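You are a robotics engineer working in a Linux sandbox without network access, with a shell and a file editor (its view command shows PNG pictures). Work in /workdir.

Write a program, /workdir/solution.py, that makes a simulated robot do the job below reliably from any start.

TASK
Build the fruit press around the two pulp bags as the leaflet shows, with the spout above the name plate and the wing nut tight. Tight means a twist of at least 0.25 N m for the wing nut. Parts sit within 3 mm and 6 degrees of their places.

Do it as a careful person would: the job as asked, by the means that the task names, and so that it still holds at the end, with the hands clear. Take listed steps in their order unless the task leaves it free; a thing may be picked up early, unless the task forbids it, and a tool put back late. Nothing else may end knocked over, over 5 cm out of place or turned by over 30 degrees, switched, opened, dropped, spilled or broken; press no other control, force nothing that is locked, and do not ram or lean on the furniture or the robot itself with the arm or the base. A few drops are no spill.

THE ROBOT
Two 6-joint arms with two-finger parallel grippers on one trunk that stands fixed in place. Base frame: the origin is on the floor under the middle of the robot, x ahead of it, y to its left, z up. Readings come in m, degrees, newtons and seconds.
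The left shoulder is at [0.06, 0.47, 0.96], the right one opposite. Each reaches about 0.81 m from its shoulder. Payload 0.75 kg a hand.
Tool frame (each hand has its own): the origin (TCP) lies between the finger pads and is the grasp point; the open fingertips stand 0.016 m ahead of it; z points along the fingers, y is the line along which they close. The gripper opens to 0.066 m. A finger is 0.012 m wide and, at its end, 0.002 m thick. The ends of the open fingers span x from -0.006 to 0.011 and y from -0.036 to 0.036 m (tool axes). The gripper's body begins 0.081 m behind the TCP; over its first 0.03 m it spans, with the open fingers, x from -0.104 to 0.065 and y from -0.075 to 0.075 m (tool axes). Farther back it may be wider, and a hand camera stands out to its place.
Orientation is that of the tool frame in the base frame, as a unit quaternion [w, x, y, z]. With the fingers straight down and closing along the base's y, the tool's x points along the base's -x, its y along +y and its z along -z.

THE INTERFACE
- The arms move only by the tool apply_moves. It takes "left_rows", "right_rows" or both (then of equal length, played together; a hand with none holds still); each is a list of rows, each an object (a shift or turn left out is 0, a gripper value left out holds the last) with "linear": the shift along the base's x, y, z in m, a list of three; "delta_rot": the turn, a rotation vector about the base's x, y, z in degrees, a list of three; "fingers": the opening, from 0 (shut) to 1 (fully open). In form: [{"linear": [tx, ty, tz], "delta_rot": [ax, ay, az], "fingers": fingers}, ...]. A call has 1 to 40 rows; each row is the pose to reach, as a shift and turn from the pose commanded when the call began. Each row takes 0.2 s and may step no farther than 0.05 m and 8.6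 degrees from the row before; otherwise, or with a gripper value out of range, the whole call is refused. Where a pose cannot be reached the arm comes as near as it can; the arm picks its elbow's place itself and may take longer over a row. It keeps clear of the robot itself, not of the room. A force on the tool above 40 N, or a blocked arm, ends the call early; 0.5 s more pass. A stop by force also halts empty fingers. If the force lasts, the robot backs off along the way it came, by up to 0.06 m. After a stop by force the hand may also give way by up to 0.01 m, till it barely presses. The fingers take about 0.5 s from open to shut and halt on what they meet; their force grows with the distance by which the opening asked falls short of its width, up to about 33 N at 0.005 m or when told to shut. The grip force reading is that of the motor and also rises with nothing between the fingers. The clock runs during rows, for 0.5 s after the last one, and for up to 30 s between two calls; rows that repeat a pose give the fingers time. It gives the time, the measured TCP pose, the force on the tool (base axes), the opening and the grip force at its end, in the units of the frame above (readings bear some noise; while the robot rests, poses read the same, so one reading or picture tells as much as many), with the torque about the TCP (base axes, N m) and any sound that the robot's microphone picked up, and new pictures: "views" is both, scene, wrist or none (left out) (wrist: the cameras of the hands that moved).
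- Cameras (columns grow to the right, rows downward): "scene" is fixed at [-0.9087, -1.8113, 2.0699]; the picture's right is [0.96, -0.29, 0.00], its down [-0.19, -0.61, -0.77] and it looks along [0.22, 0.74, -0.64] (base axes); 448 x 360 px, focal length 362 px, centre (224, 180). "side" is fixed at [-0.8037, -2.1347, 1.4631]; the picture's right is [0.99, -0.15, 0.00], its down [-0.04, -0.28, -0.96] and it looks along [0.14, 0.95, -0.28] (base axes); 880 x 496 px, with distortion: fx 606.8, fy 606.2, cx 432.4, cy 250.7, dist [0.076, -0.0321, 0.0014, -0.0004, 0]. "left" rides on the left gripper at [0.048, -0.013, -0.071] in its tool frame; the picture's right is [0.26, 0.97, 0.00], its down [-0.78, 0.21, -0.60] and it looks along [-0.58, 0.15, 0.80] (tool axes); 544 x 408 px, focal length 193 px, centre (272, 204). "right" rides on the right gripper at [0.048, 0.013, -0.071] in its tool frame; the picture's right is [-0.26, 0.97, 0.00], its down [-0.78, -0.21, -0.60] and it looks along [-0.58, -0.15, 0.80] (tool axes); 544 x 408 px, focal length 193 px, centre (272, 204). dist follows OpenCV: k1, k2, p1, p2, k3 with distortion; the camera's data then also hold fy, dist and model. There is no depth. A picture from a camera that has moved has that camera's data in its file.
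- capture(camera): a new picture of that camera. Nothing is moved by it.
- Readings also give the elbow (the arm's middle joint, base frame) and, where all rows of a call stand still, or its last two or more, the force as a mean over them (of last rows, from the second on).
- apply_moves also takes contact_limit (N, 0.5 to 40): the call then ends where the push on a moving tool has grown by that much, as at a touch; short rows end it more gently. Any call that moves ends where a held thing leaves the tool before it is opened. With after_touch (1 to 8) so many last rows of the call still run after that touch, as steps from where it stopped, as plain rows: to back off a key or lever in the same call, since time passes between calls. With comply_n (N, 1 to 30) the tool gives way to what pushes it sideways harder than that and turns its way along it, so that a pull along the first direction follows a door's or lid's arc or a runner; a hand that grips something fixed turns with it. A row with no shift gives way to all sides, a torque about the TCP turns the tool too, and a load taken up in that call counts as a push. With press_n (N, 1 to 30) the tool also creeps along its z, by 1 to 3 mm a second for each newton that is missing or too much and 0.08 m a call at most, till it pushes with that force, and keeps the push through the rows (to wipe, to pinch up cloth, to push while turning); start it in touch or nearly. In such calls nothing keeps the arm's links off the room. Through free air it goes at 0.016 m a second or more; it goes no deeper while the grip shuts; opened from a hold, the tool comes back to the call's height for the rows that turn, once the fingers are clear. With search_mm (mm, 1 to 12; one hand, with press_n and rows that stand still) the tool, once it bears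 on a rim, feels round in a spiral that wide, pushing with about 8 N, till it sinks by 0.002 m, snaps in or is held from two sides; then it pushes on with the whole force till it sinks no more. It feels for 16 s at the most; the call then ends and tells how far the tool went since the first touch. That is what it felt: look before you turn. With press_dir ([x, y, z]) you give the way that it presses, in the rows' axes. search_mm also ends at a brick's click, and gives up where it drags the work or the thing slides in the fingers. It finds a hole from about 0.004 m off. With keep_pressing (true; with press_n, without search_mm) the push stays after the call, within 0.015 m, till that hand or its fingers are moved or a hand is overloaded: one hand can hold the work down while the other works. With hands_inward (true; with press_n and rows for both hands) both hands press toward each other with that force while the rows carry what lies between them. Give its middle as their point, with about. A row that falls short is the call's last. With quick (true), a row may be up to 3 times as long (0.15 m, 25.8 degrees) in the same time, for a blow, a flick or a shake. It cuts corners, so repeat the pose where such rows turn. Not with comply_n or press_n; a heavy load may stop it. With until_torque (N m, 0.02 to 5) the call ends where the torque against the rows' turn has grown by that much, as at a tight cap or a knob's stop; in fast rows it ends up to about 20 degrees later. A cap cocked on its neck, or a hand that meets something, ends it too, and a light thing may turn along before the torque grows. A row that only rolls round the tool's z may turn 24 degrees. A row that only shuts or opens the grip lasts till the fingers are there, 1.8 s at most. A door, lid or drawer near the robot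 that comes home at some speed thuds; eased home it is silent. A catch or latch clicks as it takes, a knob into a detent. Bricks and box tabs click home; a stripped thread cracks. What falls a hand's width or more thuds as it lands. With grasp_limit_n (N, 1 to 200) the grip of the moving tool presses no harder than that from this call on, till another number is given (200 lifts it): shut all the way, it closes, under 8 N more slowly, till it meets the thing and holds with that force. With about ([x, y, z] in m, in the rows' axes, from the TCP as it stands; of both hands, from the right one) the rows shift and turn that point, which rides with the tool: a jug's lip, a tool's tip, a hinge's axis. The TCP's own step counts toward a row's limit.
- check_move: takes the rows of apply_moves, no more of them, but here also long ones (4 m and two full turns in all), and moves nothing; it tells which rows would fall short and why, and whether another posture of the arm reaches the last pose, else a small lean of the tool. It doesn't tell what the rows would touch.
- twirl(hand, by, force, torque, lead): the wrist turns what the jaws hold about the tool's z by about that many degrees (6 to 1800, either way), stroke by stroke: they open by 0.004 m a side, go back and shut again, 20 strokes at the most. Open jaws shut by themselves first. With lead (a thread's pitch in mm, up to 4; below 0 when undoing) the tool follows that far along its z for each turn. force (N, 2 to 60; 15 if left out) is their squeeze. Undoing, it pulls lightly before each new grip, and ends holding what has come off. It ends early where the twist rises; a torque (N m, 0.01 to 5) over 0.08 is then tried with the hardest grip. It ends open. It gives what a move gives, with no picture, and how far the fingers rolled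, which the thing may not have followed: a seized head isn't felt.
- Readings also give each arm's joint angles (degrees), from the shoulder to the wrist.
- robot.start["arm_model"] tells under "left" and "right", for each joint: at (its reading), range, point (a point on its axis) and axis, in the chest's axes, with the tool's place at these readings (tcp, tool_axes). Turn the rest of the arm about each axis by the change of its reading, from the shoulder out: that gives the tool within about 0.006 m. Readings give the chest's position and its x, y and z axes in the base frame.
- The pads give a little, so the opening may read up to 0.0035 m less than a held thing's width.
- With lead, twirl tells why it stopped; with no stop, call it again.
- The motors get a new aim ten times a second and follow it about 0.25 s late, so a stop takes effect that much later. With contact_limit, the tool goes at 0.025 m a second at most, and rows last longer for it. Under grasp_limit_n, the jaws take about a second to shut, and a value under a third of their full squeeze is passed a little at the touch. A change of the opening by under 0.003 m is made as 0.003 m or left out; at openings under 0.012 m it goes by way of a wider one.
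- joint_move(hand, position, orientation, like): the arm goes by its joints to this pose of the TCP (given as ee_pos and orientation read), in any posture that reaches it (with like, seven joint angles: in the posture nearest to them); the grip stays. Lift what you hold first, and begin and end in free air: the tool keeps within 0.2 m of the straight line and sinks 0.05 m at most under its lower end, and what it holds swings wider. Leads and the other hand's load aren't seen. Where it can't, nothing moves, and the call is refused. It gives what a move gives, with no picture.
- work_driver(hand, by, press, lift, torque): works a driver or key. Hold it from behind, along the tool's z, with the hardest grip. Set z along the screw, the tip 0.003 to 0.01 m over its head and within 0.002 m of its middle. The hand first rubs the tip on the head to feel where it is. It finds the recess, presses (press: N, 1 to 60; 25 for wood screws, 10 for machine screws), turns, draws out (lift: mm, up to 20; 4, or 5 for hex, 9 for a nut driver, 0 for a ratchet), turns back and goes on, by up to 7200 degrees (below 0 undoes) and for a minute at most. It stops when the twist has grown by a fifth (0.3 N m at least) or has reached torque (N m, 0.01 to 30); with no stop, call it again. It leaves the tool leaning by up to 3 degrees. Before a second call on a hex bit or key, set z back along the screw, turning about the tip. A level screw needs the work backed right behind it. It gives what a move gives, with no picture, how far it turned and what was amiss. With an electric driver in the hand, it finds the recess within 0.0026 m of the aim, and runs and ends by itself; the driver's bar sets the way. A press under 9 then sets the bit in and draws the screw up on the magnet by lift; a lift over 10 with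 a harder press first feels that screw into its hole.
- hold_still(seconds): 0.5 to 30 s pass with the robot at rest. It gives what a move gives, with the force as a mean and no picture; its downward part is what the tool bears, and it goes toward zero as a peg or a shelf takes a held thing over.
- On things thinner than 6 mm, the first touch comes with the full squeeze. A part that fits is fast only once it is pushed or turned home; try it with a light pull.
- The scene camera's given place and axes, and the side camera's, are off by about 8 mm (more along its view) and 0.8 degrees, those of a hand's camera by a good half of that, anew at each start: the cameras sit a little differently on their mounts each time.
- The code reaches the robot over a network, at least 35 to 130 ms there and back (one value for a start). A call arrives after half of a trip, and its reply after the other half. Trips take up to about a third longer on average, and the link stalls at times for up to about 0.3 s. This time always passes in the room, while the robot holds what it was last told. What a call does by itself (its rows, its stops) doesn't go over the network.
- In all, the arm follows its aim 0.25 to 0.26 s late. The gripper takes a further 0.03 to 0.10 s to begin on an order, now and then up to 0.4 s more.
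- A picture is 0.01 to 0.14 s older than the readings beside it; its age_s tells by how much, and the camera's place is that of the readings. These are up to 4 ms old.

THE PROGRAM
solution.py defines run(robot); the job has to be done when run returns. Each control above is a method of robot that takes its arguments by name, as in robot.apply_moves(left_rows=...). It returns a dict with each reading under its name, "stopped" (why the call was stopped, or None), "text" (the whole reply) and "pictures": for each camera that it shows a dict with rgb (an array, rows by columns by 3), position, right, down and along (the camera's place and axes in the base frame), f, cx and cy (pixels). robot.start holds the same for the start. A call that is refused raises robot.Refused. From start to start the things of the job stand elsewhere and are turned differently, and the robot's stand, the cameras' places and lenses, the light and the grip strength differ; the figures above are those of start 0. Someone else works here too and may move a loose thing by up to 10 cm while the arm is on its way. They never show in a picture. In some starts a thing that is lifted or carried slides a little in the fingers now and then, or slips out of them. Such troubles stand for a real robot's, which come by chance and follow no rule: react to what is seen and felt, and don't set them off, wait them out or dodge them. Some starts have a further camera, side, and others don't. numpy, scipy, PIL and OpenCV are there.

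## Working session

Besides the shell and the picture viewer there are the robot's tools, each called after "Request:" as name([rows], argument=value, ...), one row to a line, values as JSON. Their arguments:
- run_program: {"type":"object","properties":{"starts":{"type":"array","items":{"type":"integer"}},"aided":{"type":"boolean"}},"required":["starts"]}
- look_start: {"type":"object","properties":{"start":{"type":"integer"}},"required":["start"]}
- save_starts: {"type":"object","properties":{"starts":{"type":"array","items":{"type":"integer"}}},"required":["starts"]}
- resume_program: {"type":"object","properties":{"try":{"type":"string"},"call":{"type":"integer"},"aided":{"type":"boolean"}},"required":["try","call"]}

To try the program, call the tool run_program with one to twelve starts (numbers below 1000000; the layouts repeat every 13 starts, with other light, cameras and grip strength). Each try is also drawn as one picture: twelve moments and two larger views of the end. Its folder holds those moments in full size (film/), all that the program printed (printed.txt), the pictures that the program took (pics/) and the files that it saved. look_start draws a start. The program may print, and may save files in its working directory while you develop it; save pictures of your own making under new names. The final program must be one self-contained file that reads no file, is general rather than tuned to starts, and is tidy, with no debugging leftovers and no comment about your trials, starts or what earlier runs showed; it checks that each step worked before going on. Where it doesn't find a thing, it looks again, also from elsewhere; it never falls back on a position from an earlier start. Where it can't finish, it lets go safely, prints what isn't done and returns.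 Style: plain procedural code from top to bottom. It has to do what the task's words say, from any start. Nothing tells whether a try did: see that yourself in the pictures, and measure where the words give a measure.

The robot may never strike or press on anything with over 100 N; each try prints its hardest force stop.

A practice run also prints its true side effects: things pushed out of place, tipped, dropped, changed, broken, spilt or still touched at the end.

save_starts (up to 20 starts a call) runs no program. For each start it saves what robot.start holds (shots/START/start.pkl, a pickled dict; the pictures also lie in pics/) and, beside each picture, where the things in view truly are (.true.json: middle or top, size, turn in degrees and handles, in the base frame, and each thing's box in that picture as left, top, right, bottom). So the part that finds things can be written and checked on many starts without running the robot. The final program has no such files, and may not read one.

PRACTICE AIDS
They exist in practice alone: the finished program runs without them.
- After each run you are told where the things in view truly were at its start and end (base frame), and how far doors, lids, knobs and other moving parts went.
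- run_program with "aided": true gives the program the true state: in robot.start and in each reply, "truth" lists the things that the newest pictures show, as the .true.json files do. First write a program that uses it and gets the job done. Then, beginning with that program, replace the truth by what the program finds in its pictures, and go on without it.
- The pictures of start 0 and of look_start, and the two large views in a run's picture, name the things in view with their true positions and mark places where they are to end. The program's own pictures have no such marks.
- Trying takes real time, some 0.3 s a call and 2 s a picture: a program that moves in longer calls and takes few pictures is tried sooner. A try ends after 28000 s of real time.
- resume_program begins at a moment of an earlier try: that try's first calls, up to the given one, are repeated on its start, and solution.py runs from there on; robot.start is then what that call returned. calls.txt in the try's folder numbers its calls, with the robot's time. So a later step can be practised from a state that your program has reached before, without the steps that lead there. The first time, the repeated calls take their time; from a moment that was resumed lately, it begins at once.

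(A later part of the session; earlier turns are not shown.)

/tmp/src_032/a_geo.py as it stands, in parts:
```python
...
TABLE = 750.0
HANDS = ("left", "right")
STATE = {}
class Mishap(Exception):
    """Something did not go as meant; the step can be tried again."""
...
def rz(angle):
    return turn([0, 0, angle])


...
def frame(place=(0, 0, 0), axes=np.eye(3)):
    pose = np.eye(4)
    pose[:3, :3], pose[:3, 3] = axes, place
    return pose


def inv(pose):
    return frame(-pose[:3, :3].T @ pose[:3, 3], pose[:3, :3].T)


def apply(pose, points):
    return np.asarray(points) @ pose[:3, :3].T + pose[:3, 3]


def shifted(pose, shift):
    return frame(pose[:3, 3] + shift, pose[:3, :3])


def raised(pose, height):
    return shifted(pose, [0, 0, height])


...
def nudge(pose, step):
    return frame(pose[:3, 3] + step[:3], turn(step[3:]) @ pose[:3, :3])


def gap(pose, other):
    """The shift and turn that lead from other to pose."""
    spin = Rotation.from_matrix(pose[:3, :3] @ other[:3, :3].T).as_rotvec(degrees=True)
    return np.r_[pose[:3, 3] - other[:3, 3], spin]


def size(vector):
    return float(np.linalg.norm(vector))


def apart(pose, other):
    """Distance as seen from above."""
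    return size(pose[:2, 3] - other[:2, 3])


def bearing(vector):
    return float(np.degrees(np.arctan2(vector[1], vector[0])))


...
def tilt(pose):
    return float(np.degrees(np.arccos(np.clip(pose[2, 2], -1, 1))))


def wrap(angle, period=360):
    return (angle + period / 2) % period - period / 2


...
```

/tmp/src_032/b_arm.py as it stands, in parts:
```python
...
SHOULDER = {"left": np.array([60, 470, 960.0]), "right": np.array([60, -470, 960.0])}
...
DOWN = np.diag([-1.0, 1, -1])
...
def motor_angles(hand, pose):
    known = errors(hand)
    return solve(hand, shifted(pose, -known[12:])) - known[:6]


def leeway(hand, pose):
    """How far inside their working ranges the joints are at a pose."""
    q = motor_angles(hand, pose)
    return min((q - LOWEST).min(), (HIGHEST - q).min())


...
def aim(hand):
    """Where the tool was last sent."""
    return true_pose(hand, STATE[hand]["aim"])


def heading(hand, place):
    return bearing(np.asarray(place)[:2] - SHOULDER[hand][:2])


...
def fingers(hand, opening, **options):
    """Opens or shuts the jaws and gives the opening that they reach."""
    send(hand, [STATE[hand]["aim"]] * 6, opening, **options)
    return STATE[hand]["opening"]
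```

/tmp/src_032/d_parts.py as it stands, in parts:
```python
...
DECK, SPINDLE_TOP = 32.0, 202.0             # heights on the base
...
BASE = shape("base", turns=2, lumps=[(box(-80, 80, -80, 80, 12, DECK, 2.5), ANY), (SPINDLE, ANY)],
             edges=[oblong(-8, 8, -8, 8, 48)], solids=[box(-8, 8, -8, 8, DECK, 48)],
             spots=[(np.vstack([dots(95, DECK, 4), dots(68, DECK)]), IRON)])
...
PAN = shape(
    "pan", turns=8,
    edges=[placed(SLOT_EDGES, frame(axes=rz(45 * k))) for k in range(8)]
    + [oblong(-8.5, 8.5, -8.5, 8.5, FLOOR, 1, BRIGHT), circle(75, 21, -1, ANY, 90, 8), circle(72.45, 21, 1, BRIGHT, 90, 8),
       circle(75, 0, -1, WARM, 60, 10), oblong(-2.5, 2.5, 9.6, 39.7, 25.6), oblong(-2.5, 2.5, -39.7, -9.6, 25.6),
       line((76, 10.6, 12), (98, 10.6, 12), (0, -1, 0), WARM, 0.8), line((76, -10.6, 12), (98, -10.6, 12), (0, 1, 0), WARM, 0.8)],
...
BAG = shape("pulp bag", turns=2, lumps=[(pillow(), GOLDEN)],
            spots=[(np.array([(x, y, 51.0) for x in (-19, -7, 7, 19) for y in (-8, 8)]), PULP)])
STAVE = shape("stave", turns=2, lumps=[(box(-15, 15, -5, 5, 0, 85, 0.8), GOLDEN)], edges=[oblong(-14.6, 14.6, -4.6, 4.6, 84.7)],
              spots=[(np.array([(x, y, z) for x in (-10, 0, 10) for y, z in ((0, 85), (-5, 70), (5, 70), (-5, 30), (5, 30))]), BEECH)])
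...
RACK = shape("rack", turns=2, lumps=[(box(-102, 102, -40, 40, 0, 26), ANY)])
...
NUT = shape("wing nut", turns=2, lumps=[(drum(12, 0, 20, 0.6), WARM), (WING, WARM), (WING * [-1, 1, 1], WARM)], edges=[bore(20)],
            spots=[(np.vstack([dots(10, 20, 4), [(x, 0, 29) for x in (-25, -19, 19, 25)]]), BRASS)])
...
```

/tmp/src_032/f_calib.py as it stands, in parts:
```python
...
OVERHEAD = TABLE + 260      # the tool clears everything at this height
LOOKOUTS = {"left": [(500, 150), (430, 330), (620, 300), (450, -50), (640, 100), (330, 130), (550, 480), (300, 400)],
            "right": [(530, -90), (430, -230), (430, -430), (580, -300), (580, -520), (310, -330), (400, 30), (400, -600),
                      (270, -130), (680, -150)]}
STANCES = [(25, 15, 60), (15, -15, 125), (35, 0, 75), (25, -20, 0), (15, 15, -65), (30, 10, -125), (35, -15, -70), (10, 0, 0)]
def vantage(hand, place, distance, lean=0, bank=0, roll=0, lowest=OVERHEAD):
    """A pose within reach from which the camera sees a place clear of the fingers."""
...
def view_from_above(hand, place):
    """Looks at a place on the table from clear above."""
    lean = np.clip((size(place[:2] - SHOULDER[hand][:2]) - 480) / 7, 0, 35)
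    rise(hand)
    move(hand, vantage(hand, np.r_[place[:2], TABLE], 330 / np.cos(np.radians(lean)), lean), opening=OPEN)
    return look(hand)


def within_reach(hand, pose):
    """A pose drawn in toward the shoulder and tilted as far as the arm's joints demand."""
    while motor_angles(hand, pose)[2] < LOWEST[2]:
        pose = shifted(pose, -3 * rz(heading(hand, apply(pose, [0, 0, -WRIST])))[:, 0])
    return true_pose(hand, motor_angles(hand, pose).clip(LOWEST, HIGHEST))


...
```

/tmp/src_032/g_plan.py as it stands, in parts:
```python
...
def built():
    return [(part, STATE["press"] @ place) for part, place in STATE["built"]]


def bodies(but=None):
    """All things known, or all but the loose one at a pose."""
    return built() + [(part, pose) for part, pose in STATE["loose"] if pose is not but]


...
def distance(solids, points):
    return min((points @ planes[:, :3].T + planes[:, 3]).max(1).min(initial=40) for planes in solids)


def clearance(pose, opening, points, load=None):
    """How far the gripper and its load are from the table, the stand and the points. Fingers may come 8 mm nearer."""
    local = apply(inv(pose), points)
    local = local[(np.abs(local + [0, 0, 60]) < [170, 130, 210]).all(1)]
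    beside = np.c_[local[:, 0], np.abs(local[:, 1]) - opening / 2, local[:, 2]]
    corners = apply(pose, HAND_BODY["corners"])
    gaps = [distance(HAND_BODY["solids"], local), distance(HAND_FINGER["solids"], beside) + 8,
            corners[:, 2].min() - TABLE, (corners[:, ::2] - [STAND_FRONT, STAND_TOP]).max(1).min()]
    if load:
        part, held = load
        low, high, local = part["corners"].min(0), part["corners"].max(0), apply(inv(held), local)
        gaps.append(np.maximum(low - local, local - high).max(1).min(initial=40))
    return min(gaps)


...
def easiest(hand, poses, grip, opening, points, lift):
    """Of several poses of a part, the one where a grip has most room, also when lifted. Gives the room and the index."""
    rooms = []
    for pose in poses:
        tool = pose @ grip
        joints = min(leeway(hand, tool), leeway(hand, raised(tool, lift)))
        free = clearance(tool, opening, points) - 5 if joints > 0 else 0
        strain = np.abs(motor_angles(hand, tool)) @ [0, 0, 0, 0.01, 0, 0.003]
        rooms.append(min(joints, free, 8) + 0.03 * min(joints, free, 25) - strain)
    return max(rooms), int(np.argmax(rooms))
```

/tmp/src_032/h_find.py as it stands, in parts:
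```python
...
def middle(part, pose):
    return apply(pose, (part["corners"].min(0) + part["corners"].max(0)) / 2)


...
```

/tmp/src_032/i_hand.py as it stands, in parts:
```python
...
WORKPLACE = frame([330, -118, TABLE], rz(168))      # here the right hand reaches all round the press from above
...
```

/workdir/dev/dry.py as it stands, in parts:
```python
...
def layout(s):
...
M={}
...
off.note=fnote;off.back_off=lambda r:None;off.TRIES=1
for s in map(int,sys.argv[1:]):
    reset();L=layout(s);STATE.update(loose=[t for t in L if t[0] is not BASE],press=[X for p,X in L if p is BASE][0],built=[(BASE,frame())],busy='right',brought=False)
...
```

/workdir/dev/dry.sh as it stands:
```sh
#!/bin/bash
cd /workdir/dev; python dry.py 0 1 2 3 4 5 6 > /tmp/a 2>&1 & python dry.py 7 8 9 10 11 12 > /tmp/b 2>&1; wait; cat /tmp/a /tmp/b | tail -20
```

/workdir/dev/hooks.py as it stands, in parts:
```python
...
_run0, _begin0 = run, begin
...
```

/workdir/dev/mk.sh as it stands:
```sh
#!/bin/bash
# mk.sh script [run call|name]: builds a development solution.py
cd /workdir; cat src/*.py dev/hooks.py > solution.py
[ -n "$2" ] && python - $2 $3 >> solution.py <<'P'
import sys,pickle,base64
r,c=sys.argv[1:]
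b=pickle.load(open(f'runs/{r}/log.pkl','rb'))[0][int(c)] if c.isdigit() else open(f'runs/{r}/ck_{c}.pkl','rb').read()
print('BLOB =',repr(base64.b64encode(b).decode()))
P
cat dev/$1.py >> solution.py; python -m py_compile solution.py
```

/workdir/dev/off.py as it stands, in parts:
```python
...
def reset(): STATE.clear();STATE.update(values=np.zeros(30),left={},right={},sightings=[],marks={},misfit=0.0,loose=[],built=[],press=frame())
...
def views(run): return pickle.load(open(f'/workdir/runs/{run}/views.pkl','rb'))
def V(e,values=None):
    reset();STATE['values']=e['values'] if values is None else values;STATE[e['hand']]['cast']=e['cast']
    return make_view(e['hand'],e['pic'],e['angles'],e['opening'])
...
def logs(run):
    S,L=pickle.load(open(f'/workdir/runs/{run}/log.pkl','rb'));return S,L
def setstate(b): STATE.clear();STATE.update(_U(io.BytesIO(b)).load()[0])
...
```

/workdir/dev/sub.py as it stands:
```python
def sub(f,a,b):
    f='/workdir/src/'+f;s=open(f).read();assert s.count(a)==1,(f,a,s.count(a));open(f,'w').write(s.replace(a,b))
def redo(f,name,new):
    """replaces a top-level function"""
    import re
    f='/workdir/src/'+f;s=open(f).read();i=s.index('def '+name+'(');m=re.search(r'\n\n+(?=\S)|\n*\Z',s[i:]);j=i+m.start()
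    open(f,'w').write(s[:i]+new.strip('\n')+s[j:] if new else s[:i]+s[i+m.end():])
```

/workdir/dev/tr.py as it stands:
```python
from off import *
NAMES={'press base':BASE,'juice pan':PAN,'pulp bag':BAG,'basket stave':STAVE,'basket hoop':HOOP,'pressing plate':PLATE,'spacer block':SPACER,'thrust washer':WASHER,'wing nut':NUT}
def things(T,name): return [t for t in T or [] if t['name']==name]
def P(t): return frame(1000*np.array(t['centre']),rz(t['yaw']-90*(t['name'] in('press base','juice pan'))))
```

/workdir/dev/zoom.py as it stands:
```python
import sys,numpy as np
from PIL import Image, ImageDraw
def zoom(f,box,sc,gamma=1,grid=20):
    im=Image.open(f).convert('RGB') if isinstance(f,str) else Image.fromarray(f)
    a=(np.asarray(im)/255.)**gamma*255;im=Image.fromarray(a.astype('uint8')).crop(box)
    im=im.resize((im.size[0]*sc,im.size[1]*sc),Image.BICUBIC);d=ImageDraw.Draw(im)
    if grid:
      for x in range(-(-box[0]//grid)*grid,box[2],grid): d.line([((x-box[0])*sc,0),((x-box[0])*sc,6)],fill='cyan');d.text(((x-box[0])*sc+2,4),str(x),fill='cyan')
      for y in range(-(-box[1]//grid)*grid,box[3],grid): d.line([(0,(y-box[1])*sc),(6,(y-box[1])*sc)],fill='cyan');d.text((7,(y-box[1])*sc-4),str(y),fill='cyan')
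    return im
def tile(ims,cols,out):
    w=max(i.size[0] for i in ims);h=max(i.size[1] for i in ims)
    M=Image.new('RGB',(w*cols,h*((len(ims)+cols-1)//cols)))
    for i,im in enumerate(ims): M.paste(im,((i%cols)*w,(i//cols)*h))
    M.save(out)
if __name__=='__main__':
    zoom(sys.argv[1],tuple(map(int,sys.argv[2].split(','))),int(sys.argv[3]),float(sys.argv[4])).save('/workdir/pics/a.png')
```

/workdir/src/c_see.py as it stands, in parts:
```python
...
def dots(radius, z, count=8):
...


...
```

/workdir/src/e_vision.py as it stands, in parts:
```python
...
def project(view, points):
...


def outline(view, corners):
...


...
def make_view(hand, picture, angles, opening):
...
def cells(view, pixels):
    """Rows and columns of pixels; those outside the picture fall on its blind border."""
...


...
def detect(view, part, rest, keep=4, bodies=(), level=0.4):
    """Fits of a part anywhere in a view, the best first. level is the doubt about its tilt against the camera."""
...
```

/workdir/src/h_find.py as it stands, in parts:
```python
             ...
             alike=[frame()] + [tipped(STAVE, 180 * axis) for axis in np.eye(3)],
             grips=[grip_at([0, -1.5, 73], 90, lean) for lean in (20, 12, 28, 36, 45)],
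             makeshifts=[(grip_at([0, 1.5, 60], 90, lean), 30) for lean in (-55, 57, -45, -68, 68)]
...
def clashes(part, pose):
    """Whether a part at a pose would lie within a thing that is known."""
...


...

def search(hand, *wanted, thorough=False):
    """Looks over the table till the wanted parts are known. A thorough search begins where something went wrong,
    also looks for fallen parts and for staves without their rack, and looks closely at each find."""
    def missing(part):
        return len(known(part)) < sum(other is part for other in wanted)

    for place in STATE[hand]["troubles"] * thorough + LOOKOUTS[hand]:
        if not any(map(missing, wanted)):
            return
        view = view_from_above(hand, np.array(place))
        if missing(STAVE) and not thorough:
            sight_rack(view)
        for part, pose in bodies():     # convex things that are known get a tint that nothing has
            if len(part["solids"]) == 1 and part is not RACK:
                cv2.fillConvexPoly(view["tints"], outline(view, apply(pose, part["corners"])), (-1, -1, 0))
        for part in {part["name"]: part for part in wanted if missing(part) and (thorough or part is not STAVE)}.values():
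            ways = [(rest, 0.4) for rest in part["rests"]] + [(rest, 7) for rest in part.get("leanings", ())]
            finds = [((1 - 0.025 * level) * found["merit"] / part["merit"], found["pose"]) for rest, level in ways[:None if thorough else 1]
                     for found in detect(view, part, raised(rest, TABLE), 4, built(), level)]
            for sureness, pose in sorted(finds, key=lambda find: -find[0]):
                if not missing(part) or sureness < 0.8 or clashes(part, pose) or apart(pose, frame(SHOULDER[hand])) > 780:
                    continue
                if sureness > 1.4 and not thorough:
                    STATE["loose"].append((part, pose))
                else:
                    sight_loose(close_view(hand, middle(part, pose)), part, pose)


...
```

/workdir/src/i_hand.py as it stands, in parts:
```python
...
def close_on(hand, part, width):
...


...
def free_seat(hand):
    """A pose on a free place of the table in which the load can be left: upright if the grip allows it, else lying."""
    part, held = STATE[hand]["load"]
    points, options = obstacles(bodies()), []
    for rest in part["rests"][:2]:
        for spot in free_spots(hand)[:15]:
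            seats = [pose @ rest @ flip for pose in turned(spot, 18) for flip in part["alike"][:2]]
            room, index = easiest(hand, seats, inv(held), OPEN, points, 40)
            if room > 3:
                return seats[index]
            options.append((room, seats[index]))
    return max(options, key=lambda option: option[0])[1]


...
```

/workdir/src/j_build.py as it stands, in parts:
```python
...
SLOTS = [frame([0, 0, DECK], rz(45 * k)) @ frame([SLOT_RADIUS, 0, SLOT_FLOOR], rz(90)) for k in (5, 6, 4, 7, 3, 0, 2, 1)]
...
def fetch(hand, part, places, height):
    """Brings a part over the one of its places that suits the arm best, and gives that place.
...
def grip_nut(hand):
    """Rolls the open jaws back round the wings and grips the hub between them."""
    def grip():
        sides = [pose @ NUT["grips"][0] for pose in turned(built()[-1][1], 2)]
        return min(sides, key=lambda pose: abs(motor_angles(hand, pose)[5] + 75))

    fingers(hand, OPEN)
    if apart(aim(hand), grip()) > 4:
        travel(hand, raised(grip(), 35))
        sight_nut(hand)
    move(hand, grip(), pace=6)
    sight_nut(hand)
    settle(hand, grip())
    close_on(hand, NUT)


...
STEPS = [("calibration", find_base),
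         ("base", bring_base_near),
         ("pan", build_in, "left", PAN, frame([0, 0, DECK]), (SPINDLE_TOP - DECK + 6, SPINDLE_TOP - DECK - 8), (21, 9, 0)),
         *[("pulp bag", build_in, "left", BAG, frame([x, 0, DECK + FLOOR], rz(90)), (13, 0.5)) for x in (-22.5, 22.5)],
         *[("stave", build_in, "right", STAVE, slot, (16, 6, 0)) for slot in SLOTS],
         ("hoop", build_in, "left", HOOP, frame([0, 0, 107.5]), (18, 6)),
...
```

```bash
cd /workdir/dev; python - <<'E'
from sub import *
sub('j_build.py','close_on(hand, NUT)','close_on(hand, NUT, NUT["width"])')
s=open('dry.py').read();i=s.index('for s in map(int,sys.argv[1:]):')
open('dry2.py','w').write(s[:i]+'''
kind=sys.argv[1];rng=np.random.default_rng(1);res=[]
_cg=off.choose_grip
def cg(hand,part,*a):
    r=_cg(hand,part,*a);G=part['grips']+[g for g,_ in part['makeshifts']];M['seq']=M.get('seq',[])+[next(i for i,g in enumerate(G) if g is r[1])];return r
off.choose_grip=cg;off.note=lambda *a:None;off.search=lambda *a,**k:None
for k in range(int(sys.argv[2])):
    reset();L=layout(k%13);part=BAG if kind=='bag' else STAVE;h='left' if part is BAG else 'right'
    mine=[X for p,X in L if p is part];X0=mine[rng.integers(len(mine))]
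    STATE.update(loose=[t for t in L if t[0] not in(BASE,PAN) and t[1] is not X0 and apart(t[1],WORKPLACE)>130 and not(t[0] is STAVE and rng.random()<.6)] if 0 else [t for t in L if t[0] is not BASE and t[0] is not PAN and t[0] is not part and apart(t[1],WORKPLACE)>130],press=WORKPLACE.copy(),built=[(BASE,frame()),(PAN,frame([0,0,DECK]))],busy=h,brought=False)
    while 1:
        rest=part['rests'][3 if kind=='edge' else 1];c=X0[:2,3]+rng.normal(size=2)*(25 if part is BAG else 70)+[-30*(part is STAVE),0]
        X=frame([*c,TABLE],rz(rng.uniform(0,360)))@rest
        if min(distance(p['solids'],apply(inv(Y)@X,part['cloud'])) for p,Y in bodies())>1: break
    STATE['loose'].append((part,X))
    for g in HANDS: q=motor_angles(g,frame([380,SHOULDER[g][1],1030],DOWN));STATE[g].update(load=None,troubles=[],aim=q,angles=q,opening=66)
    M.clear();M['c0']=-9;d=f"d{size(c-SHOULDER[h][:2]):.0f} a{abs(wrap(bearing(X[:3,2])-heading(h,c),180)):.0f}"
    try:
        fetch(h,part,[SLOTS[k%8]] if part is STAVE else [frame([22.5*(-1)**k,0,48],rz(90))@o for o in BAG['alike']],16);res.append('-'.join(map(str,M['seq'])))
    except Mishap as m: res.append(f"[{d} {M.get('seq','')} {str(m)[:16]}]")
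print(kind,' '.join(res))
''')
E
(python dry2.py bag 40; python dry2.py edge 20) & python dry2.py flat 50; wait
```

```text
( ['travel', 'pick_up', 'fetch'] -56.9 base 27 31) ( ['travel', 'pick_up', 'fetch'] -51.5 base 34 38) flat 4-0 [d709 a50  there is no room] 5-1 5-0 4 5-0 4 4 5-0 4-0 8-4 [d671 a71  there is no room] 7-1 4 4 8-4 4-0 8-5-0 5-0 6-0 8-4 1 4 4 [d706 a70  there is no room] 5-0 4 4 5-1 11-0 5-0 4 8-5-0 8-5-0 4 7-1 8-4 [d619 a82  there is no room] [d678 a70  there is no room] 4 8-5-0 4-0 5-0 9-0 4 4 4 6-0 4-0 5-1
( ['travel', 'pick_up', 'fetch'] -29.6 base 29 33) ( ['travel', 'pick_up', 'fetch'] -11.5 base 51 55) ( ['travel', 'pick_up', 'fetch'] -29.6 base 46 50) ( ['travel', 'pick_up', 'fetch'] -29.5 base 28 32) bag 3 10-2 8-0 [d734 a39  there is no room] [d645 a75 [13, 13, 13, 13, 13] no grip on the p] 10-2 15-10-2 10-2 10-2 10-2 10-2 11-0 10-2 10-2 10-2 13-10-2 11-2 3 10-2 10-2 10-2 15-10-2 12-2 10-2 13-10-0 12-2 10-2 10-2 [d741 a77  there is no room] [d669 a52 [13, 13, 13, 13, 13] no grip on the p] 10-2 10-2 10-2 3 [d666 a64 [13, 13, 13, 13, 13] no grip on the p] 10-2 10-2 10-0 15-10-2 10-2
( ['travel', 'pick_up', 'fetch'] -33.6 pan 48 52) ( ['travel', 'pick_up', 'fetch'] -31.3 base 57 61) ( ['travel', 'pick_up', 'fetch'] -31.3 base 44 48) ( ['travel', 'pick_up', 'fetch'] -31.2 base 24 28) ( ['travel', 'pick_up', 'fetch'] -31.1 base 35 39) edge 2 [d709 a40  there is no room] 10-0 10-0 0 1 11-0 10-0 0 10-0 10-0 11-0 12-0 [d698 a60  there is no room] 12-0 10-0 11-0 10-0 2 [d706 a62  there is no room]
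```

```bash
cd /workdir/dev; python - <<'E'
from sub import *
sub('g_plan.py','- 5 if joints > 0 else 0','- 5 if joints > -5 else 0')
sub('g_plan.py','corners[:, 2].min() - TABLE,','corners[:, 2].min() - TABLE - 8,')
sub('i_hand.py','''upright if the grip allows it, else lying."""''','''upright if the grip allows it,
    else lying in line with the arm."""''')
sub('i_hand.py','''for flip in part["alike"][:2]]
''','''for flip in part["alike"][:2]]
            seats = [seat for seat in seats if abs(seat[:3, 2] @ rz(heading(hand, spot[:3, 3]))[:, 1]) < 0.6]
''')
E
(python dry2.py bag 40; python dry2.py edge 20) & python dry2.py flat 50; wait
```

```text
flat 6-0 [d709 a50  there is no room] 5-1 5-0 4 5-0 4 4 8-5-0 5-0 8-4 [d671 a71  there is no room] 7-1 4 4 8-4 6-0 8-5-0 5-0 6-0 8-5-0 8-5-0 4 4 [d706 a70  there is no room] 5-0 4 4 5-1 [d630 a76  there is no room] 5-0 4 8-5-0 8-5-0 4 7-1 8-4 [d619 a82  there is no room] [d678 a70  there is no room] 4 8-5-0 5-1 5-0 9-0 4 4 4 6-0 5-0 5-1
bag 15-10-2 10-2 [d728 a34  there is no room] [d734 a39  there is no room] 13-10-2 10-2 15-10-2 10-2 10-2 10-2 10-2 11-0 10-2 10-2 10-2 13-10-2 11-2 12-10-2 10-2 10-2 10-2 15-10-2 12-10-2 10-2 13-10-0 12-10-2 10-2 10-2 [d741 a77  there is no room] 13-10-2 10-2 10-2 10-2 15-10-2 13-10-2 10-2 10-2 10-0 15-10-2 10-2
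edge 10-0 [d709 a40  there is no room] 10-0 10-0 12-0 10-0 11-0 10-0 10-0 10-0 10-0 11-0 12-0 [d698 a60  there is no room] 12-0 10-0 11-0 10-0 12-0 [d706 a62  there is no room]
```

```bash
cd /workdir/dev; python - <<'E'
from sub import *
sub('h_find.py','for lean in (20, 12, 28, 36, 45)]','for lean in (20, 12, 28, 36)]')
sub('h_find.py','''            ways = [(rest, 0.4) for rest in part["rests"]] + [(rest, 7) for rest in part.get("leanings", ())]
            finds = [((1 - 0.025 * level) * found["merit"] / part["merit"], found["pose"]) for rest, level in ways[:None if thorough else 1]
                     for found in detect(view, part, raised(rest, TABLE), 4, built(), level)]
            for sureness, pose in sorted(finds, key=lambda find: -find[0]):
''','''            for sureness, pose in finds(view, part, thorough):
''')
sub('h_find.py','''        for part, pose in bodies():     # convex things that are known get a tint that nothing has
            if len(part["solids"]) == 1 and part is not RACK:
                cv2.fillConvexPoly(view["tints"], outline(view, apply(pose, part["corners"])), (-1, -1, 0))
''','')
sub('h_find.py','''def search(hand''','''def finds(view, part, fallen):
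    """How surely and where a view shows further parts of a kind, the surest first."""
    for other, pose in bodies():     # convex things that are known get a tint that nothing has
        if len(other["solids"]) == 1 and other is not RACK:
            cv2.fillConvexPoly(view["tints"], outline(view, apply(pose, other["corners"])), (-1, -1, 0))
    ways = [(rest, 0.4) for rest in part["rests"]] + [(rest, 7) for rest in part.get("leanings", ())]
    return sorted((((1 - 0.025 * level) * found["merit"] / part["merit"], found["pose"]) for rest, level in (ways if fallen else ways[:1])
                   for found in detect(view, part, raised(rest, TABLE), 4, built(), level)), key=lambda find: -find[0])


def search(hand''')
E
cat > r9.py <<'E'
"""r9.py run name views: finds against the truth"""
from tr import *
np.set_printoptions(precision=0)
run,name=sys.argv[1:3];part=NAMES[name];S,L=logs(run);W=views(run)
for i in map(int,sys.argv[3:]):
    e=W[i];v=V(e);setstate(S[e['call']-1]);t0=time.time();F=finds(v,part,True);out=[]
    for s,X in F:
        if s<.7 or clashes(part,X) or apart(X,frame(SHOULDER[e['hand']]))>780: continue
        t=min(things(e['truth'],name),key=lambda t:size(P(t)[:3,3]-middle(part,X)));d=size(P(t)[:3,3]-middle(part,X))
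        out.append(f"{s:.2f}@{middle(part,X).astype(int)}t{tilt(X):.0f}"+(f"/{t['tilt']} e{d:.0f}" if d<40 else " FALSE"))
    print(i,e['who'][:6],f'{time.time()-t0:.1f}s',' '.join(out[:5]).replace('  ',' ').replace('[ ','['))
E
python r9.py 032_start22 'basket stave' 65 72 106 108 109; python r9.py 032_start30 'pulp bag' 47 48 49 50 51 52 53 54 55 56
```

```text
65 view_f 2.7s 1.49@[454 -181 752]t89/90 e9 1.48@[456 -181 750]t88/90 e11 1.41@[376 -164 927]t19 FALSE 1.41@[452 -180 754]t90/90 e7 1.34@[455 -181 752]t80/90 e9
72 view_f 2.6s 1.56@[454 -181 753]t89/90 e9 1.42@[452 -180 754]t90/90 e7 1.39@[455 -181 753]t79/90 e9 1.38@[351 -59 798]t0/0 e34 1.38@[452 -179 754]t90/90 e7
106 view_f 2.6s 1.55@[455 -181 751]t89/90 e10 1.47@[456 -181 754]t90/90 e10 1.40@[447 -176 764]t90/90 e11 1.39@[382 -158 926]t22 FALSE 1.36@[454 -180 757]t85/90 e8
108 view_f 2.4s 1.58@[455 -182 753]t89/90 e9 1.50@[456 -182 754]t90/90 e10 1.39@[453 -180 765]t90/90 e12 1.35@[455 -182 753]t80/90 e9 1.32@[456 -182 751]t77/90 e11
109 view_f 2.3s 1.53@[395 -157 931]t23 FALSE 1.52@[455 -181 754]t86/90 e9 1.33@[454 -181 757]t83/90 e9 1.31@[453 -180 754]t90/90 e7 1.25@[454 -181 756]t82/90 e8
47 view_f 1.2s 
48 view_f 1.3s 1.47@[669 284 766]t90/90 e9 1.15@[669 281 767]t90/90 e10 1.08@[676 287 757]t66/90 e19 1.02@[673 289 751]t65/90 e22 0.91@[655 283 779]t0/90 e12
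49 view_f 1.3s 1.45@[669 284 766]t90/90 e9 1.35@[669 286 767]t90/90 e9 1.34@[658 284 779]t0/90 e11 1.10@[684 281 751]t65/90 e30 1.00@[659 286 783]t75/90 e14
50 close_ 1.6s 1.25@[668 282 768]t68/90 e8 1.21@[667 284 771]t74/90 e7 1.18@[663 283 776]t79/90 e8 1.15@[669 282 766]t90/90 e10 1.08@[669 281 766]t90/90 e10
51 view_f 1.3s 1.27@[669 282 766]t65/90 e9 1.18@[662 285 778]t75/90 e10 1.16@[669 283 766]t90/90 e9 1.10@[662 285 780]t75/90 e11 1.09@[667 283 763]t68/90 e9
52 view_f 1.2s 
53 view_f 1.2s 1.46@[668 284 767]t90/90 e8 1.23@[668 284 767]t90/90 e8 1.10@[661 282 778]t77/90 e10 1.03@[683 287 756]t70/90 e25 1.02@[655 285 779]t0/90 e12
54 view_f 1.3s 1.53@[670 285 767]t90/90 e9 1.51@[671 285 766]t90/90 e11 1.29@[671 287 766]t90/90 e10 0.90@[681 294 749]t68/90 e30 0.83@[619 262 811]t76 FALSE
55 view_f 1.2s 1.30@[670 281 767]t90/90 e10 1.26@[667 285 772]t80/90 e8 1.08@[670 284 767]t90/90 e10 0.95@[664 289 775]t70/90 e8 0.91@[664 289 779]t81/90 e11
56 view_f 1.3s 1.53@[670 284 767]t90/90 e10 1.51@[672 284 766]t90/90 e12 1.29@[688 279 752]t67/90 e33 1.09@[647 301 790]t70/90 e29 0.77@[652 289 779]t0/90 e14
```

```bash
cd /workdir/dev; python - <<'E'
from sub import *
redo('h_find.py','finds','''
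def finds(view, part, fallen):
    """How surely and where a view shows further parts of a kind, the surest first."""
    for other, pose in bodies():     # convex things that are known get a tint that nothing has
        if len(other["solids"]) == 1 and other is not RACK:
            cv2.fillConvexPoly(view["tints"], outline(view, apply(pose, other["corners"])), (-1, -1, 0))
    ways = [(rest, 0.4) for rest in part["rests"]] + [(rest, 6) for rest in part.get("leanings", ())]
    sightings = []
    for rest, level in ways if fallen else ways[:1]:
        for found in detect(view, part, raised(rest, TABLE), 4, built(), level):
            if abs(middle(part, found["pose"])[2] - middle(part, rest)[2] - TABLE) < 22:
                sightings.append(((1 - 0.03 * level) * found["merit"] / part["merit"], found["pose"]))
    return sorted(sightings, key=lambda sighting: -sighting[0])
''')
E
cat > cov.py <<'E'
from off import *
import off
reset();G=np.array([(x,y,755.) for y in range(560,-761,-40) for x in range(200,801,40)])
rows={}
for h in HANDS:
    c=np.zeros(len(G),int)
    for p in LOOKOUTS[h]:
        p=np.array(p);lean=np.clip((size(p-SHOULDER[h][:2])-480)/7,0,35);X=vantage(h,np.r_[p,TABLE],330/np.cos(np.radians(lean)),lean)
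        v=make_view(h,dict(rgb=np.zeros((408,544,3)),f=193,cx=272,cy=204),motor_angles(h,X),66);eye=v['camera'][:3,3]
        ok=np.linalg.norm(G-eye,axis=1)<430
        for d in dots(25,0,6): ok&=~v['blind'][cells(v,project(v,G+d))]
        c+=ok
    far=np.linalg.norm(G[:,:2]-SHOULDER[h][:2],axis=1)>740
    rows[h]=[''.join(' ' if f else '.' if k==0 else str(k) for k,f in zip(a,b)) for a,b in zip(c.reshape(-1,16).T,far.reshape(-1,16).T)]
print('y 560..-760')
for x,a,b in zip(range(200,801,40),rows['left'],rows['right']): print(x,a,'|',b)
E
python cov.py
```

```text
y 560..-760
200 .............1111....              |         ..1...1122................
240 .1111111111.11111....              |         ..11...1222111..........11
280 1111111111211111..1.               |          1111..12222111111.....111
320 11111111122111...111               |          1111222222221111111111111
360 1111111.333221.11111               |          1112232222222111122332211
400 2222222222222232211                |           113333222244422223332211
440 1122233222333333311                |           112333323344443333322212
480 222223323222333321                 |            12233223444433343223322
520 22333343221233221                  |             2222344753343333233322
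560 2234444554335322                   |              222344433335543222222
600 232244445444432                    |               33555333344533212221
640 22223555543332                     |                2344444453333312111
680 2222223423332                      |                 222243333222111...
720 12221222211                        |                   11223221111111..
760 111211111                          |                     22211..1111.  
800                                    |                                   
```

```bash
cd /workdir/dev; python - <<'E'
from sub import *
sub('f_calib.py','lean = np.clip((size(place[:2] - SHOULDER[hand][:2]) - 480) / 7, 0, 35)','lean = np.interp(size(place[:2] - SHOULDER[hand][:2]), [220, 280, 480, 725], [-25, 0, 0, 35])')
sub('f_calib.py','(550, 480), (300, 400)],','(550, 480), (230, 330),\n                     (270, 500)],')
sub('f_calib.py','(270, -130), (680, -150)]}','(270, -130), (680, -150), (250, -590), (240, -350)]}')
s=open('cov.py').read().replace('np.clip((size(p-SHOULDER[h][:2])-480)/7,0,35)','np.interp(size(p-SHOULDER[h][:2]),[220,280,480,725],[-25,0,0,35])').replace("        ok=np","        print(p,int(leeway(h,X)),int(clearance(X,66,np.zeros((0,3)))),end='; ') if lean<0 else 0\n        ok=np")
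open('cov.py','w').write(s)
E
python cov.py | head -6; ./dry.sh | grep -E '!|\(|Err|regrip' | cut -c1-150
cat > s10.py <<'E'
_move0, _DONE = move, set()
def move(hand, *goals, **k):
    who, step = _sys._getframe(1).f_code.co_name, STATE["step"]
    seed = int(abs(STATE["values"][30]) * 1000) if len(STATE["values"]) > 30 else 0
    if STATE[hand]["load"] and step not in _DONE:
        rng = np.random.default_rng(seed + step)
        if who == "pick_up" and step in (3 + seed % 2, 5, 7, 10, 12):
            _DONE.add(step)
            _move0(hand, nudge(aim(hand), np.r_[rng.normal(size=2) * 2, rng.uniform(25, 42), rng.normal(size=3) * (4 if step > 4 else 0)]), pace=6)
            if step < 5: _move0(hand, within_reach(hand, aim(hand) @ frame(axes=rz(rng.choice([-35, 35])))), pace=6)
        elif who == "travel" and step == 9 and len(goals) == 2:
            _DONE.add(step)
            _move0(hand, shifted(aim(hand), rng.uniform(0.3, 0.7) * gap(goals[0], aim(hand))[:3]), pace=20)
        else:
            return _move0(hand, *goals, **k)
        fingers(hand, 38)
        raise Mishap("practice drop")
    return _move0(hand, *goals, **k)
def main(robot):
    del STEPS[13:]
    _run0(robot)
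E
cd ..; dev/mk.sh s10
```

```text
[230 330] 12 40; [270 500] 13 40; [ 250 -590] 15 40; [ 240 -350] 12 40; y 560..-760
200 112111111111.1111....              |         ..1...1133111111111.111111
240 112221111...11111....              |         ..11...1223222111112111122
280 112222211.111111..1.               |          1111..1222212222222111222
320 11222222111111...111               |          1111222222222222333222222
360 11222222333221.11111               |          1112232222233223344433322
2: s255x2 k270x6 k180x3 regrip room 3.8 stave; clear 12.0 pulp bag; lim 5.9 stave; sing 18.0 stave; step 6.9 pulp bag; t 1225
3: s240x2 k270x6 k270x2 k180x4 regrip room 3.8 stave; clear 12.0 pulp bag; lim 5.9 stave; sing 15.9 stave; step 6.9 pulp bag; t 1267
```

Request:
run_program(starts=[27,29,31,32,37,41], aided=true)

```text
start 27: the program ran to its end; ended at 1427 s after 504 calls; force stops 1, the hardest at 52 N; side effects: none; picture: runs/033_start27/film.png
truly, at the start (base frame, m): press base middle [0.578, -0.07, 0.851], turned -91.0 degrees; juice pan middle [0.482, 0.125, 0.763], turned -85.0 degrees; pulp bag middle [0.646, 0.23, 0.781], turned -3.0 degrees; pulp bag middle [0.649, 0.29, 0.781], turned -3.0 degrees; basket stave middle [0.583, -0.232, 0.798], turned -91.0 degrees; basket stave middle [0.581, -0.284, 0.798], turned -91.0 degrees; basket stave middle [0.58, -0.336, 0.798], turned -91.0 degrees; basket stave middle [0.579, -0.388, 0.798], turned -91.0 degrees; basket stave middle [0.638, -0.233, 0.798], turned -91.0 degrees; basket stave middle [0.637, -0.285, 0.798], turned -91.0 degrees; basket stave middle [0.636, -0.337, 0.798], turned -91.0 degrees; basket stave middle [0.635, -0.389, 0.798], turned -91.0 degrees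; basket hoop middle [0.499, 0.311, 0.758], turned -76.0 degrees; pressing plate middle [0.489, -0.489, 0.765], turned -83.0 degrees; spacer block middle [0.369, -0.181, 0.759], turned -90.0 degrees; spacer block middle [0.465, -0.229, 0.759], turned -84.0 degrees
truly, at the end (base frame, m): press base middle [0.33, -0.117, 0.851], turned -104.0 degrees; juice pan middle [0.319, -0.115, 0.795], turned -104.0 degrees; pulp bag middle [0.349, -0.128, 0.826], turned -99.0 degrees; pulp bag middle [0.644, 0.29, 0.781], turned 29.0 degrees; basket stave middle [0.583, -0.232, 0.798], turned -91.0 degrees; basket stave middle [0.581, -0.284, 0.798], turned -91.0 degrees; basket stave middle [0.58, -0.336, 0.798], turned -91.0 degrees; basket stave middle [0.579, -0.388, 0.798], turned -91.0 degrees; basket stave middle [0.638, -0.233, 0.798], turned -91.0 degrees; basket stave middle [0.637, -0.285, 0.798], turned -91.0 degrees; basket stave middle [0.636, -0.337, 0.798], turned -91.0 degrees; basket stave middle [0.635, -0.389, 0.798], turned -91.0 degrees; basket hoop middle [0.499, 0.311, 0.758], turned -76.0 degrees; pressing plate middle [0.489, -0.489, 0.765], turned -83.0 degrees; spacer block middle [0.272, -0.439, 0.759], turned -121.0 degrees; spacer block middle [0.275, -0.591, 0.759], turned -130.0 degrees
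Gave up, as stopped in row 15 (left hand): the force on the tool passed its limit at 52 N (the readings are from after the stop); the commanded pose is now the measured one. Not done: pulp bag, pulp bag, stave, stave, stave, stave, stave, stave, stave, stave.

start 29: the program ran to its end; ended at 2673 s after 955 calls; force stops 0; side effects: none; picture: runs/033_start29/film.png
truly, at the start (base frame, m): press base middle [0.561, -0.191, 0.851], turned -86.0 degrees; juice pan middle [0.506, 0.014, 0.763], turned -88.0 degrees; pulp bag middle [0.711, 0.178, 0.781], turned 14.0 degrees; pulp bag middle [0.696, 0.236, 0.781], turned 14.0 degrees; basket stave middle [0.564, -0.336, 0.798], turned -89.0 degrees; basket stave middle [0.565, -0.388, 0.798], turned -89.0 degrees; basket stave middle [0.566, -0.44, 0.798], turned -89.0 degrees; basket stave middle [0.567, -0.492, 0.798], turned -89.0 degrees; basket stave middle [0.62, -0.335, 0.798], turned -89.0 degrees; basket stave middle [0.621, -0.387, 0.798], turned -89.0 degrees; basket stave middle [0.622, -0.439, 0.798], turned -89.0 degrees; basket stave middle [0.623, -0.491, 0.798], turned -89.0 degrees; basket hoop middle [0.419, 0.235, 0.758], turned -88.0 degrees; pressing plate middle [0.537, -0.585, 0.765], turned -79.0 degrees; spacer block middle [0.402, -0.247, 0.759], turned -91.0 degrees; spacer block middle [0.49, -0.349, 0.759], turned -91.0 degrees
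truly, at the end (base frame, m): press base middle [0.326, -0.135, 0.851], turned -101.0 degrees; juice pan middle [0.315, -0.133, 0.795], turned -102.0 degrees; pulp bag middle [0.305, -0.131, 0.826], turned -101.0 degrees; pulp bag middle [0.348, -0.14, 0.826], turned -102.0 degrees; basket stave middle [0.374, -0.145, 0.829], turned 77.0 degrees; basket stave middle [0.337, -0.088, 0.829], turned 168.0 degrees; basket stave middle [0.278, -0.125, 0.829], turned 78.0 degrees; basket stave middle [0.367, -0.11, 0.829], turned 123.0 degrees; basket stave middle [0.315, -0.184, 0.829], turned 167.0 degrees; basket stave middle [0.3, -0.094, 0.829], turned -147.0 degrees; basket stave middle [0.285, -0.162, 0.829], turned -57.0 degrees; basket stave middle [0.353, -0.176, 0.829], turned 33.0 degrees; basket hoop middle [0.419, 0.235, 0.758], turned -88.0 degrees; pressing plate middle [0.537, -0.585, 0.765], turned -79.0 degrees; spacer block middle [0.277, -0.441, 0.759], turned -108.0 degrees; spacer block middle [0.49, -0.349, 0.759], turned -91.0 degrees
The press is built and the wing nut is tight.

start 31: the program ran to its end; ended at 2078 s after 745 calls; force stops 0; side effects: none; picture: runs/033_start31/film.png
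truly, at the start (base frame, m): press base middle [0.523, -0.067, 0.851], turned -84.0 degrees; juice pan middle [0.545, 0.111, 0.763], turned -90.0 degrees; pulp bag middle [0.648, 0.262, 0.781], turned 6.0 degrees; pulp bag middle [0.642, 0.321, 0.781], turned 6.0 degrees; basket stave middle [0.591, -0.237, 0.798], turned -97.0 degrees; basket stave middle [0.585, -0.288, 0.798], turned -97.0 degrees; basket stave middle [0.578, -0.34, 0.798], turned -97.0 degrees; basket stave middle [0.572, -0.392, 0.798], turned -97.0 degrees; basket stave middle [0.647, -0.244, 0.798], turned -97.0 degrees; basket stave middle [0.64, -0.295, 0.798], turned -97.0 degrees; basket stave middle [0.634, -0.347, 0.798], turned -97.0 degrees; basket stave middle [0.628, -0.398, 0.798], turned -97.0 degrees; basket hoop middle [0.48, 0.294, 0.758], turned -67.0 degrees; pressing plate middle [0.532, -0.521, 0.765], turned -66.0 degrees; spacer block middle [0.384, -0.112, 0.759], turned -69.0 degrees; spacer block middle [0.38, -0.203, 0.759], turned -86.0 degrees
truly, at the end (base frame, m): press base middle [0.334, -0.117, 0.851], turned -104.0 degrees; juice pan middle [0.324, -0.115, 0.795], turned -104.0 degrees; pulp bag middle [0.314, -0.111, 0.826], turned -104.0 degrees; pulp bag middle [0.357, -0.122, 0.826], turned -106.0 degrees; basket stave middle [0.382, -0.129, 0.829], turned 76.0 degrees; basket stave middle [0.346, -0.07, 0.829], turned 166.0 degrees; basket stave middle [0.376, -0.093, 0.829], turned 121.0 degrees; basket stave middle [0.323, -0.165, 0.829], turned -15.0 degrees; basket stave middle [0.36, -0.16, 0.829], turned 31.0 degrees; basket stave middle [0.31, -0.075, 0.829], turned -148.0 degrees; basket stave middle [0.293, -0.143, 0.829], turned -59.0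 degrees; basket stave middle [0.287, -0.105, 0.829], turned -104.0 degrees; basket hoop middle [0.48, 0.294, 0.758], turned -67.0 degrees; pressing plate middle [0.532, -0.521, 0.765], turned -66.0 degrees; spacer block middle [0.276, -0.316, 0.759], turned -66.0 degrees; spacer block middle [0.276, -0.466, 0.759], turned -131.0 degrees
The press is built and the wing nut is tight.

start 32: the program ran to its end; ended at 2153 s after 788 calls; force stops 0; side effects: none; picture: runs/033_start32/film.png
truly, at the start (base frame, m): press base middle [0.561, -0.081, 0.851], turned -86.0 degrees; juice pan middle [0.504, 0.111, 0.763], turned -95.0 degrees; pulp bag middle [0.675, 0.288, 0.781], turned 24.0 degrees; pulp bag middle [0.65, 0.343, 0.781], turned 24.0 degrees; basket stave middle [0.572, -0.244, 0.798], turned -81.0 degrees; basket stave middle [0.58, -0.295, 0.798], turned -81.0 degrees; basket stave middle [0.588, -0.347, 0.798], turned -81.0 degrees; basket stave middle [0.596, -0.398, 0.798], turned -81.0 degrees; basket stave middle [0.627, -0.235, 0.798], turned -81.0 degrees; basket stave middle [0.635, -0.287, 0.798], turned -81.0 degrees; basket stave middle [0.643, -0.338, 0.798], turned -81.0 degrees; basket stave middle [0.651, -0.389, 0.798], turned -81.0 degrees; basket hoop middle [0.451, 0.297, 0.758], turned -125.0 degrees; pressing plate middle [0.533, -0.512, 0.765], turned -91.0 degrees; spacer block middle [0.383, -0.173, 0.759], turned -91.0 degrees; spacer block middle [0.454, -0.291, 0.759], turned -93.0 degrees
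truly, at the end (base frame, m): press base middle [0.326, -0.123, 0.851], turned -105.0 degrees; juice pan middle [0.316, -0.12, 0.795], turned -105.0 degrees; pulp bag middle [0.349, -0.13, 0.826], turned -104.0 degrees; pulp bag middle [0.306, -0.12, 0.826], turned -105.0 degrees; basket stave middle [0.315, -0.17, 0.829], turned 165.0 degrees; basket stave middle [0.337, -0.08, 0.83], turned 165.0 degrees; basket stave middle [0.369, -0.098, 0.829], turned 120.0 degrees; basket stave middle [0.284, -0.148, 0.829], turned 120.0 degrees; basket stave middle [0.279, -0.111, 0.829], turned 77.0 degrees; basket stave middle [0.352, -0.165, 0.829], turned 30.0 degrees; basket stave middle [0.302, -0.082, 0.829], turned -149.0 degrees; basket stave middle [0.375, -0.135, 0.829], turned 75.0 degrees; basket hoop middle [0.451, 0.297, 0.758], turned -125.0 degrees; pressing plate middle [0.533, -0.512, 0.765], turned -91.0 degrees; spacer block middle [0.26, -0.379, 0.759], turned -122.0 degrees; spacer block middle [0.454, -0.291, 0.759], turned -93.0 degrees
The press is built and the wing nut is tight.

start 37: the program ran to its end; ended at 1143 s after 393 calls; force stops 4, the hardest at 46 N; side effects: none; picture: runs/033_start37/film.png
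truly, at the start (base frame, m): press base middle [0.577, -0.181, 0.851], turned -78.0 degrees; juice pan middle [0.541, 0.009, 0.763], turned -92.0 degrees; pulp bag middle [0.665, 0.178, 0.781], turned 12.0 degrees; pulp bag middle [0.653, 0.237, 0.781], turned 12.0 degrees; basket stave middle [0.573, -0.328, 0.798], turned -85.0 degrees; basket stave middle [0.577, -0.38, 0.798], turned -85.0 degrees; basket stave middle [0.582, -0.432, 0.798], turned -85.0 degrees; basket stave middle [0.586, -0.484, 0.798], turned -85.0 degrees; basket stave middle [0.629, -0.323, 0.798], turned -85.0 degrees; basket stave middle [0.633, -0.375, 0.798], turned -85.0 degrees; basket stave middle [0.638, -0.427, 0.798], turned -85.0 degrees; basket stave middle [0.642, -0.479, 0.798], turned -85.0 degrees; basket hoop middle [0.375, 0.186, 0.758], turned -73.0 degrees; pressing plate middle [0.494, -0.623, 0.765], turned -121.0 degrees; spacer block middle [0.501, -0.325, 0.759], turned -92.0 degrees; spacer block middle [0.49, -0.455, 0.759], turned -109.0 degrees
truly, at the end (base frame, m): press base middle [0.334, -0.131, 0.851], turned -95.0 degrees; juice pan middle [0.323, -0.131, 0.795], turned -95.0 degrees; pulp bag middle [0.356, -0.142, 0.826], turned -94.0 degrees; pulp bag middle [0.668, 0.219, 0.769], turned 20.0 degrees; basket stave middle [0.573, -0.328, 0.798], turned -85.0 degrees; basket stave middle [0.577, -0.38, 0.798], turned -85.0 degrees; basket stave middle [0.582, -0.432, 0.798], turned -85.0 degrees; basket stave middle [0.586, -0.484, 0.798], turned -85.0 degrees; basket stave middle [0.629, -0.323, 0.798], turned -85.0 degrees; basket stave middle [0.633, -0.375, 0.798], turned -85.0 degrees; basket stave middle [0.638, -0.427, 0.798], turned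 -85.0 degrees; basket stave middle [0.642, -0.479, 0.798], turned -85.0 degrees; basket hoop middle [0.375, 0.186, 0.758], turned -73.0 degrees; pressing plate middle [0.494, -0.623, 0.765], turned -121.0 degrees; spacer block middle [0.281, -0.558, 0.759], turned -128.0 degrees; spacer block middle [0.49, -0.455, 0.759], turned -109.0 degrees
Gave up, as stopped in row 20 (left hand): the force on the tool passed its limit at 43 N (the readings are from after the stop); the commanded pose is now the measured one. Not done: pulp bag, pulp bag, stave, stave, stave, stave, stave, stave, stave, stave.

start 41: the program ran to its end; ended at 3006 s after 1134 calls; force stops 0; side effects: none; picture: runs/033_start41/film.png
truly, at the start (base frame, m): press base middle [0.517, -0.158, 0.851], turned -88.0 degrees; juice pan middle [0.503, 0.026, 0.763], turned -85.0 degrees; pulp bag middle [0.661, 0.065, 0.781], turned 2.0 degrees; pulp bag middle [0.66, 0.125, 0.781], turned 2.0 degrees; basket stave middle [0.557, -0.305, 0.798], turned -72.0 degrees; basket stave middle [0.573, -0.354, 0.798], turned -72.0 degrees; basket stave middle [0.589, -0.404, 0.798], turned -72.0 degrees; basket stave middle [0.605, -0.454, 0.798], turned -72.0 degrees; basket stave middle [0.611, -0.288, 0.798], turned -72.0 degrees; basket stave middle [0.626, -0.337, 0.798], turned -72.0 degrees; basket stave middle [0.642, -0.387, 0.798], turned -72.0 degrees; basket stave middle [0.658, -0.437, 0.798], turned -72.0 degrees; basket hoop middle [0.412, 0.208, 0.758], turned -79.0 degrees; pressing plate middle [0.552, -0.591, 0.765], turned -64.0 degrees; spacer block middle [0.459, -0.336, 0.759], turned -87.0 degrees; spacer block middle [0.374, -0.297, 0.759], turned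 -59.0 degrees
truly, at the end (base frame, m): press base middle [0.325, -0.127, 0.851], turned -106.0 degrees; juice pan middle [0.314, -0.124, 0.795], turned -107.0 degrees; pulp bag middle [0.304, -0.12, 0.826], turned -107.0 degrees; pulp bag middle [0.346, -0.133, 0.826], turned -106.0 degrees; basket stave middle [0.278, -0.113, 0.829], turned 73.0 degrees; basket stave middle [0.368, -0.104, 0.829], turned 118.0 degrees; basket stave middle [0.339, -0.081, 0.829], turned 163.0 degrees; basket stave middle [0.266, -0.317, 0.755], turned 160.0 degrees; basket stave middle [0.372, -0.141, 0.829], turned 73.0 degrees; basket stave middle [0.302, -0.084, 0.829], turned -151.0 degrees; basket stave middle [0.31, -0.174, 0.829], turned -16.0 degrees; basket stave middle [0.348, -0.17, 0.829], turned 29.0 degrees; basket hoop middle [0.412, 0.208, 0.758], turned -79.0 degrees; pressing plate middle [0.552, -0.591, 0.765], turned -64.0 degrees; spacer block middle [0.459, -0.336, 0.759], turned -87.0 degrees; spacer block middle [0.267, -0.469, 0.759], turned -73.0 degrees
Gave up, as no grip on the stave suits. Not done: stave.
```

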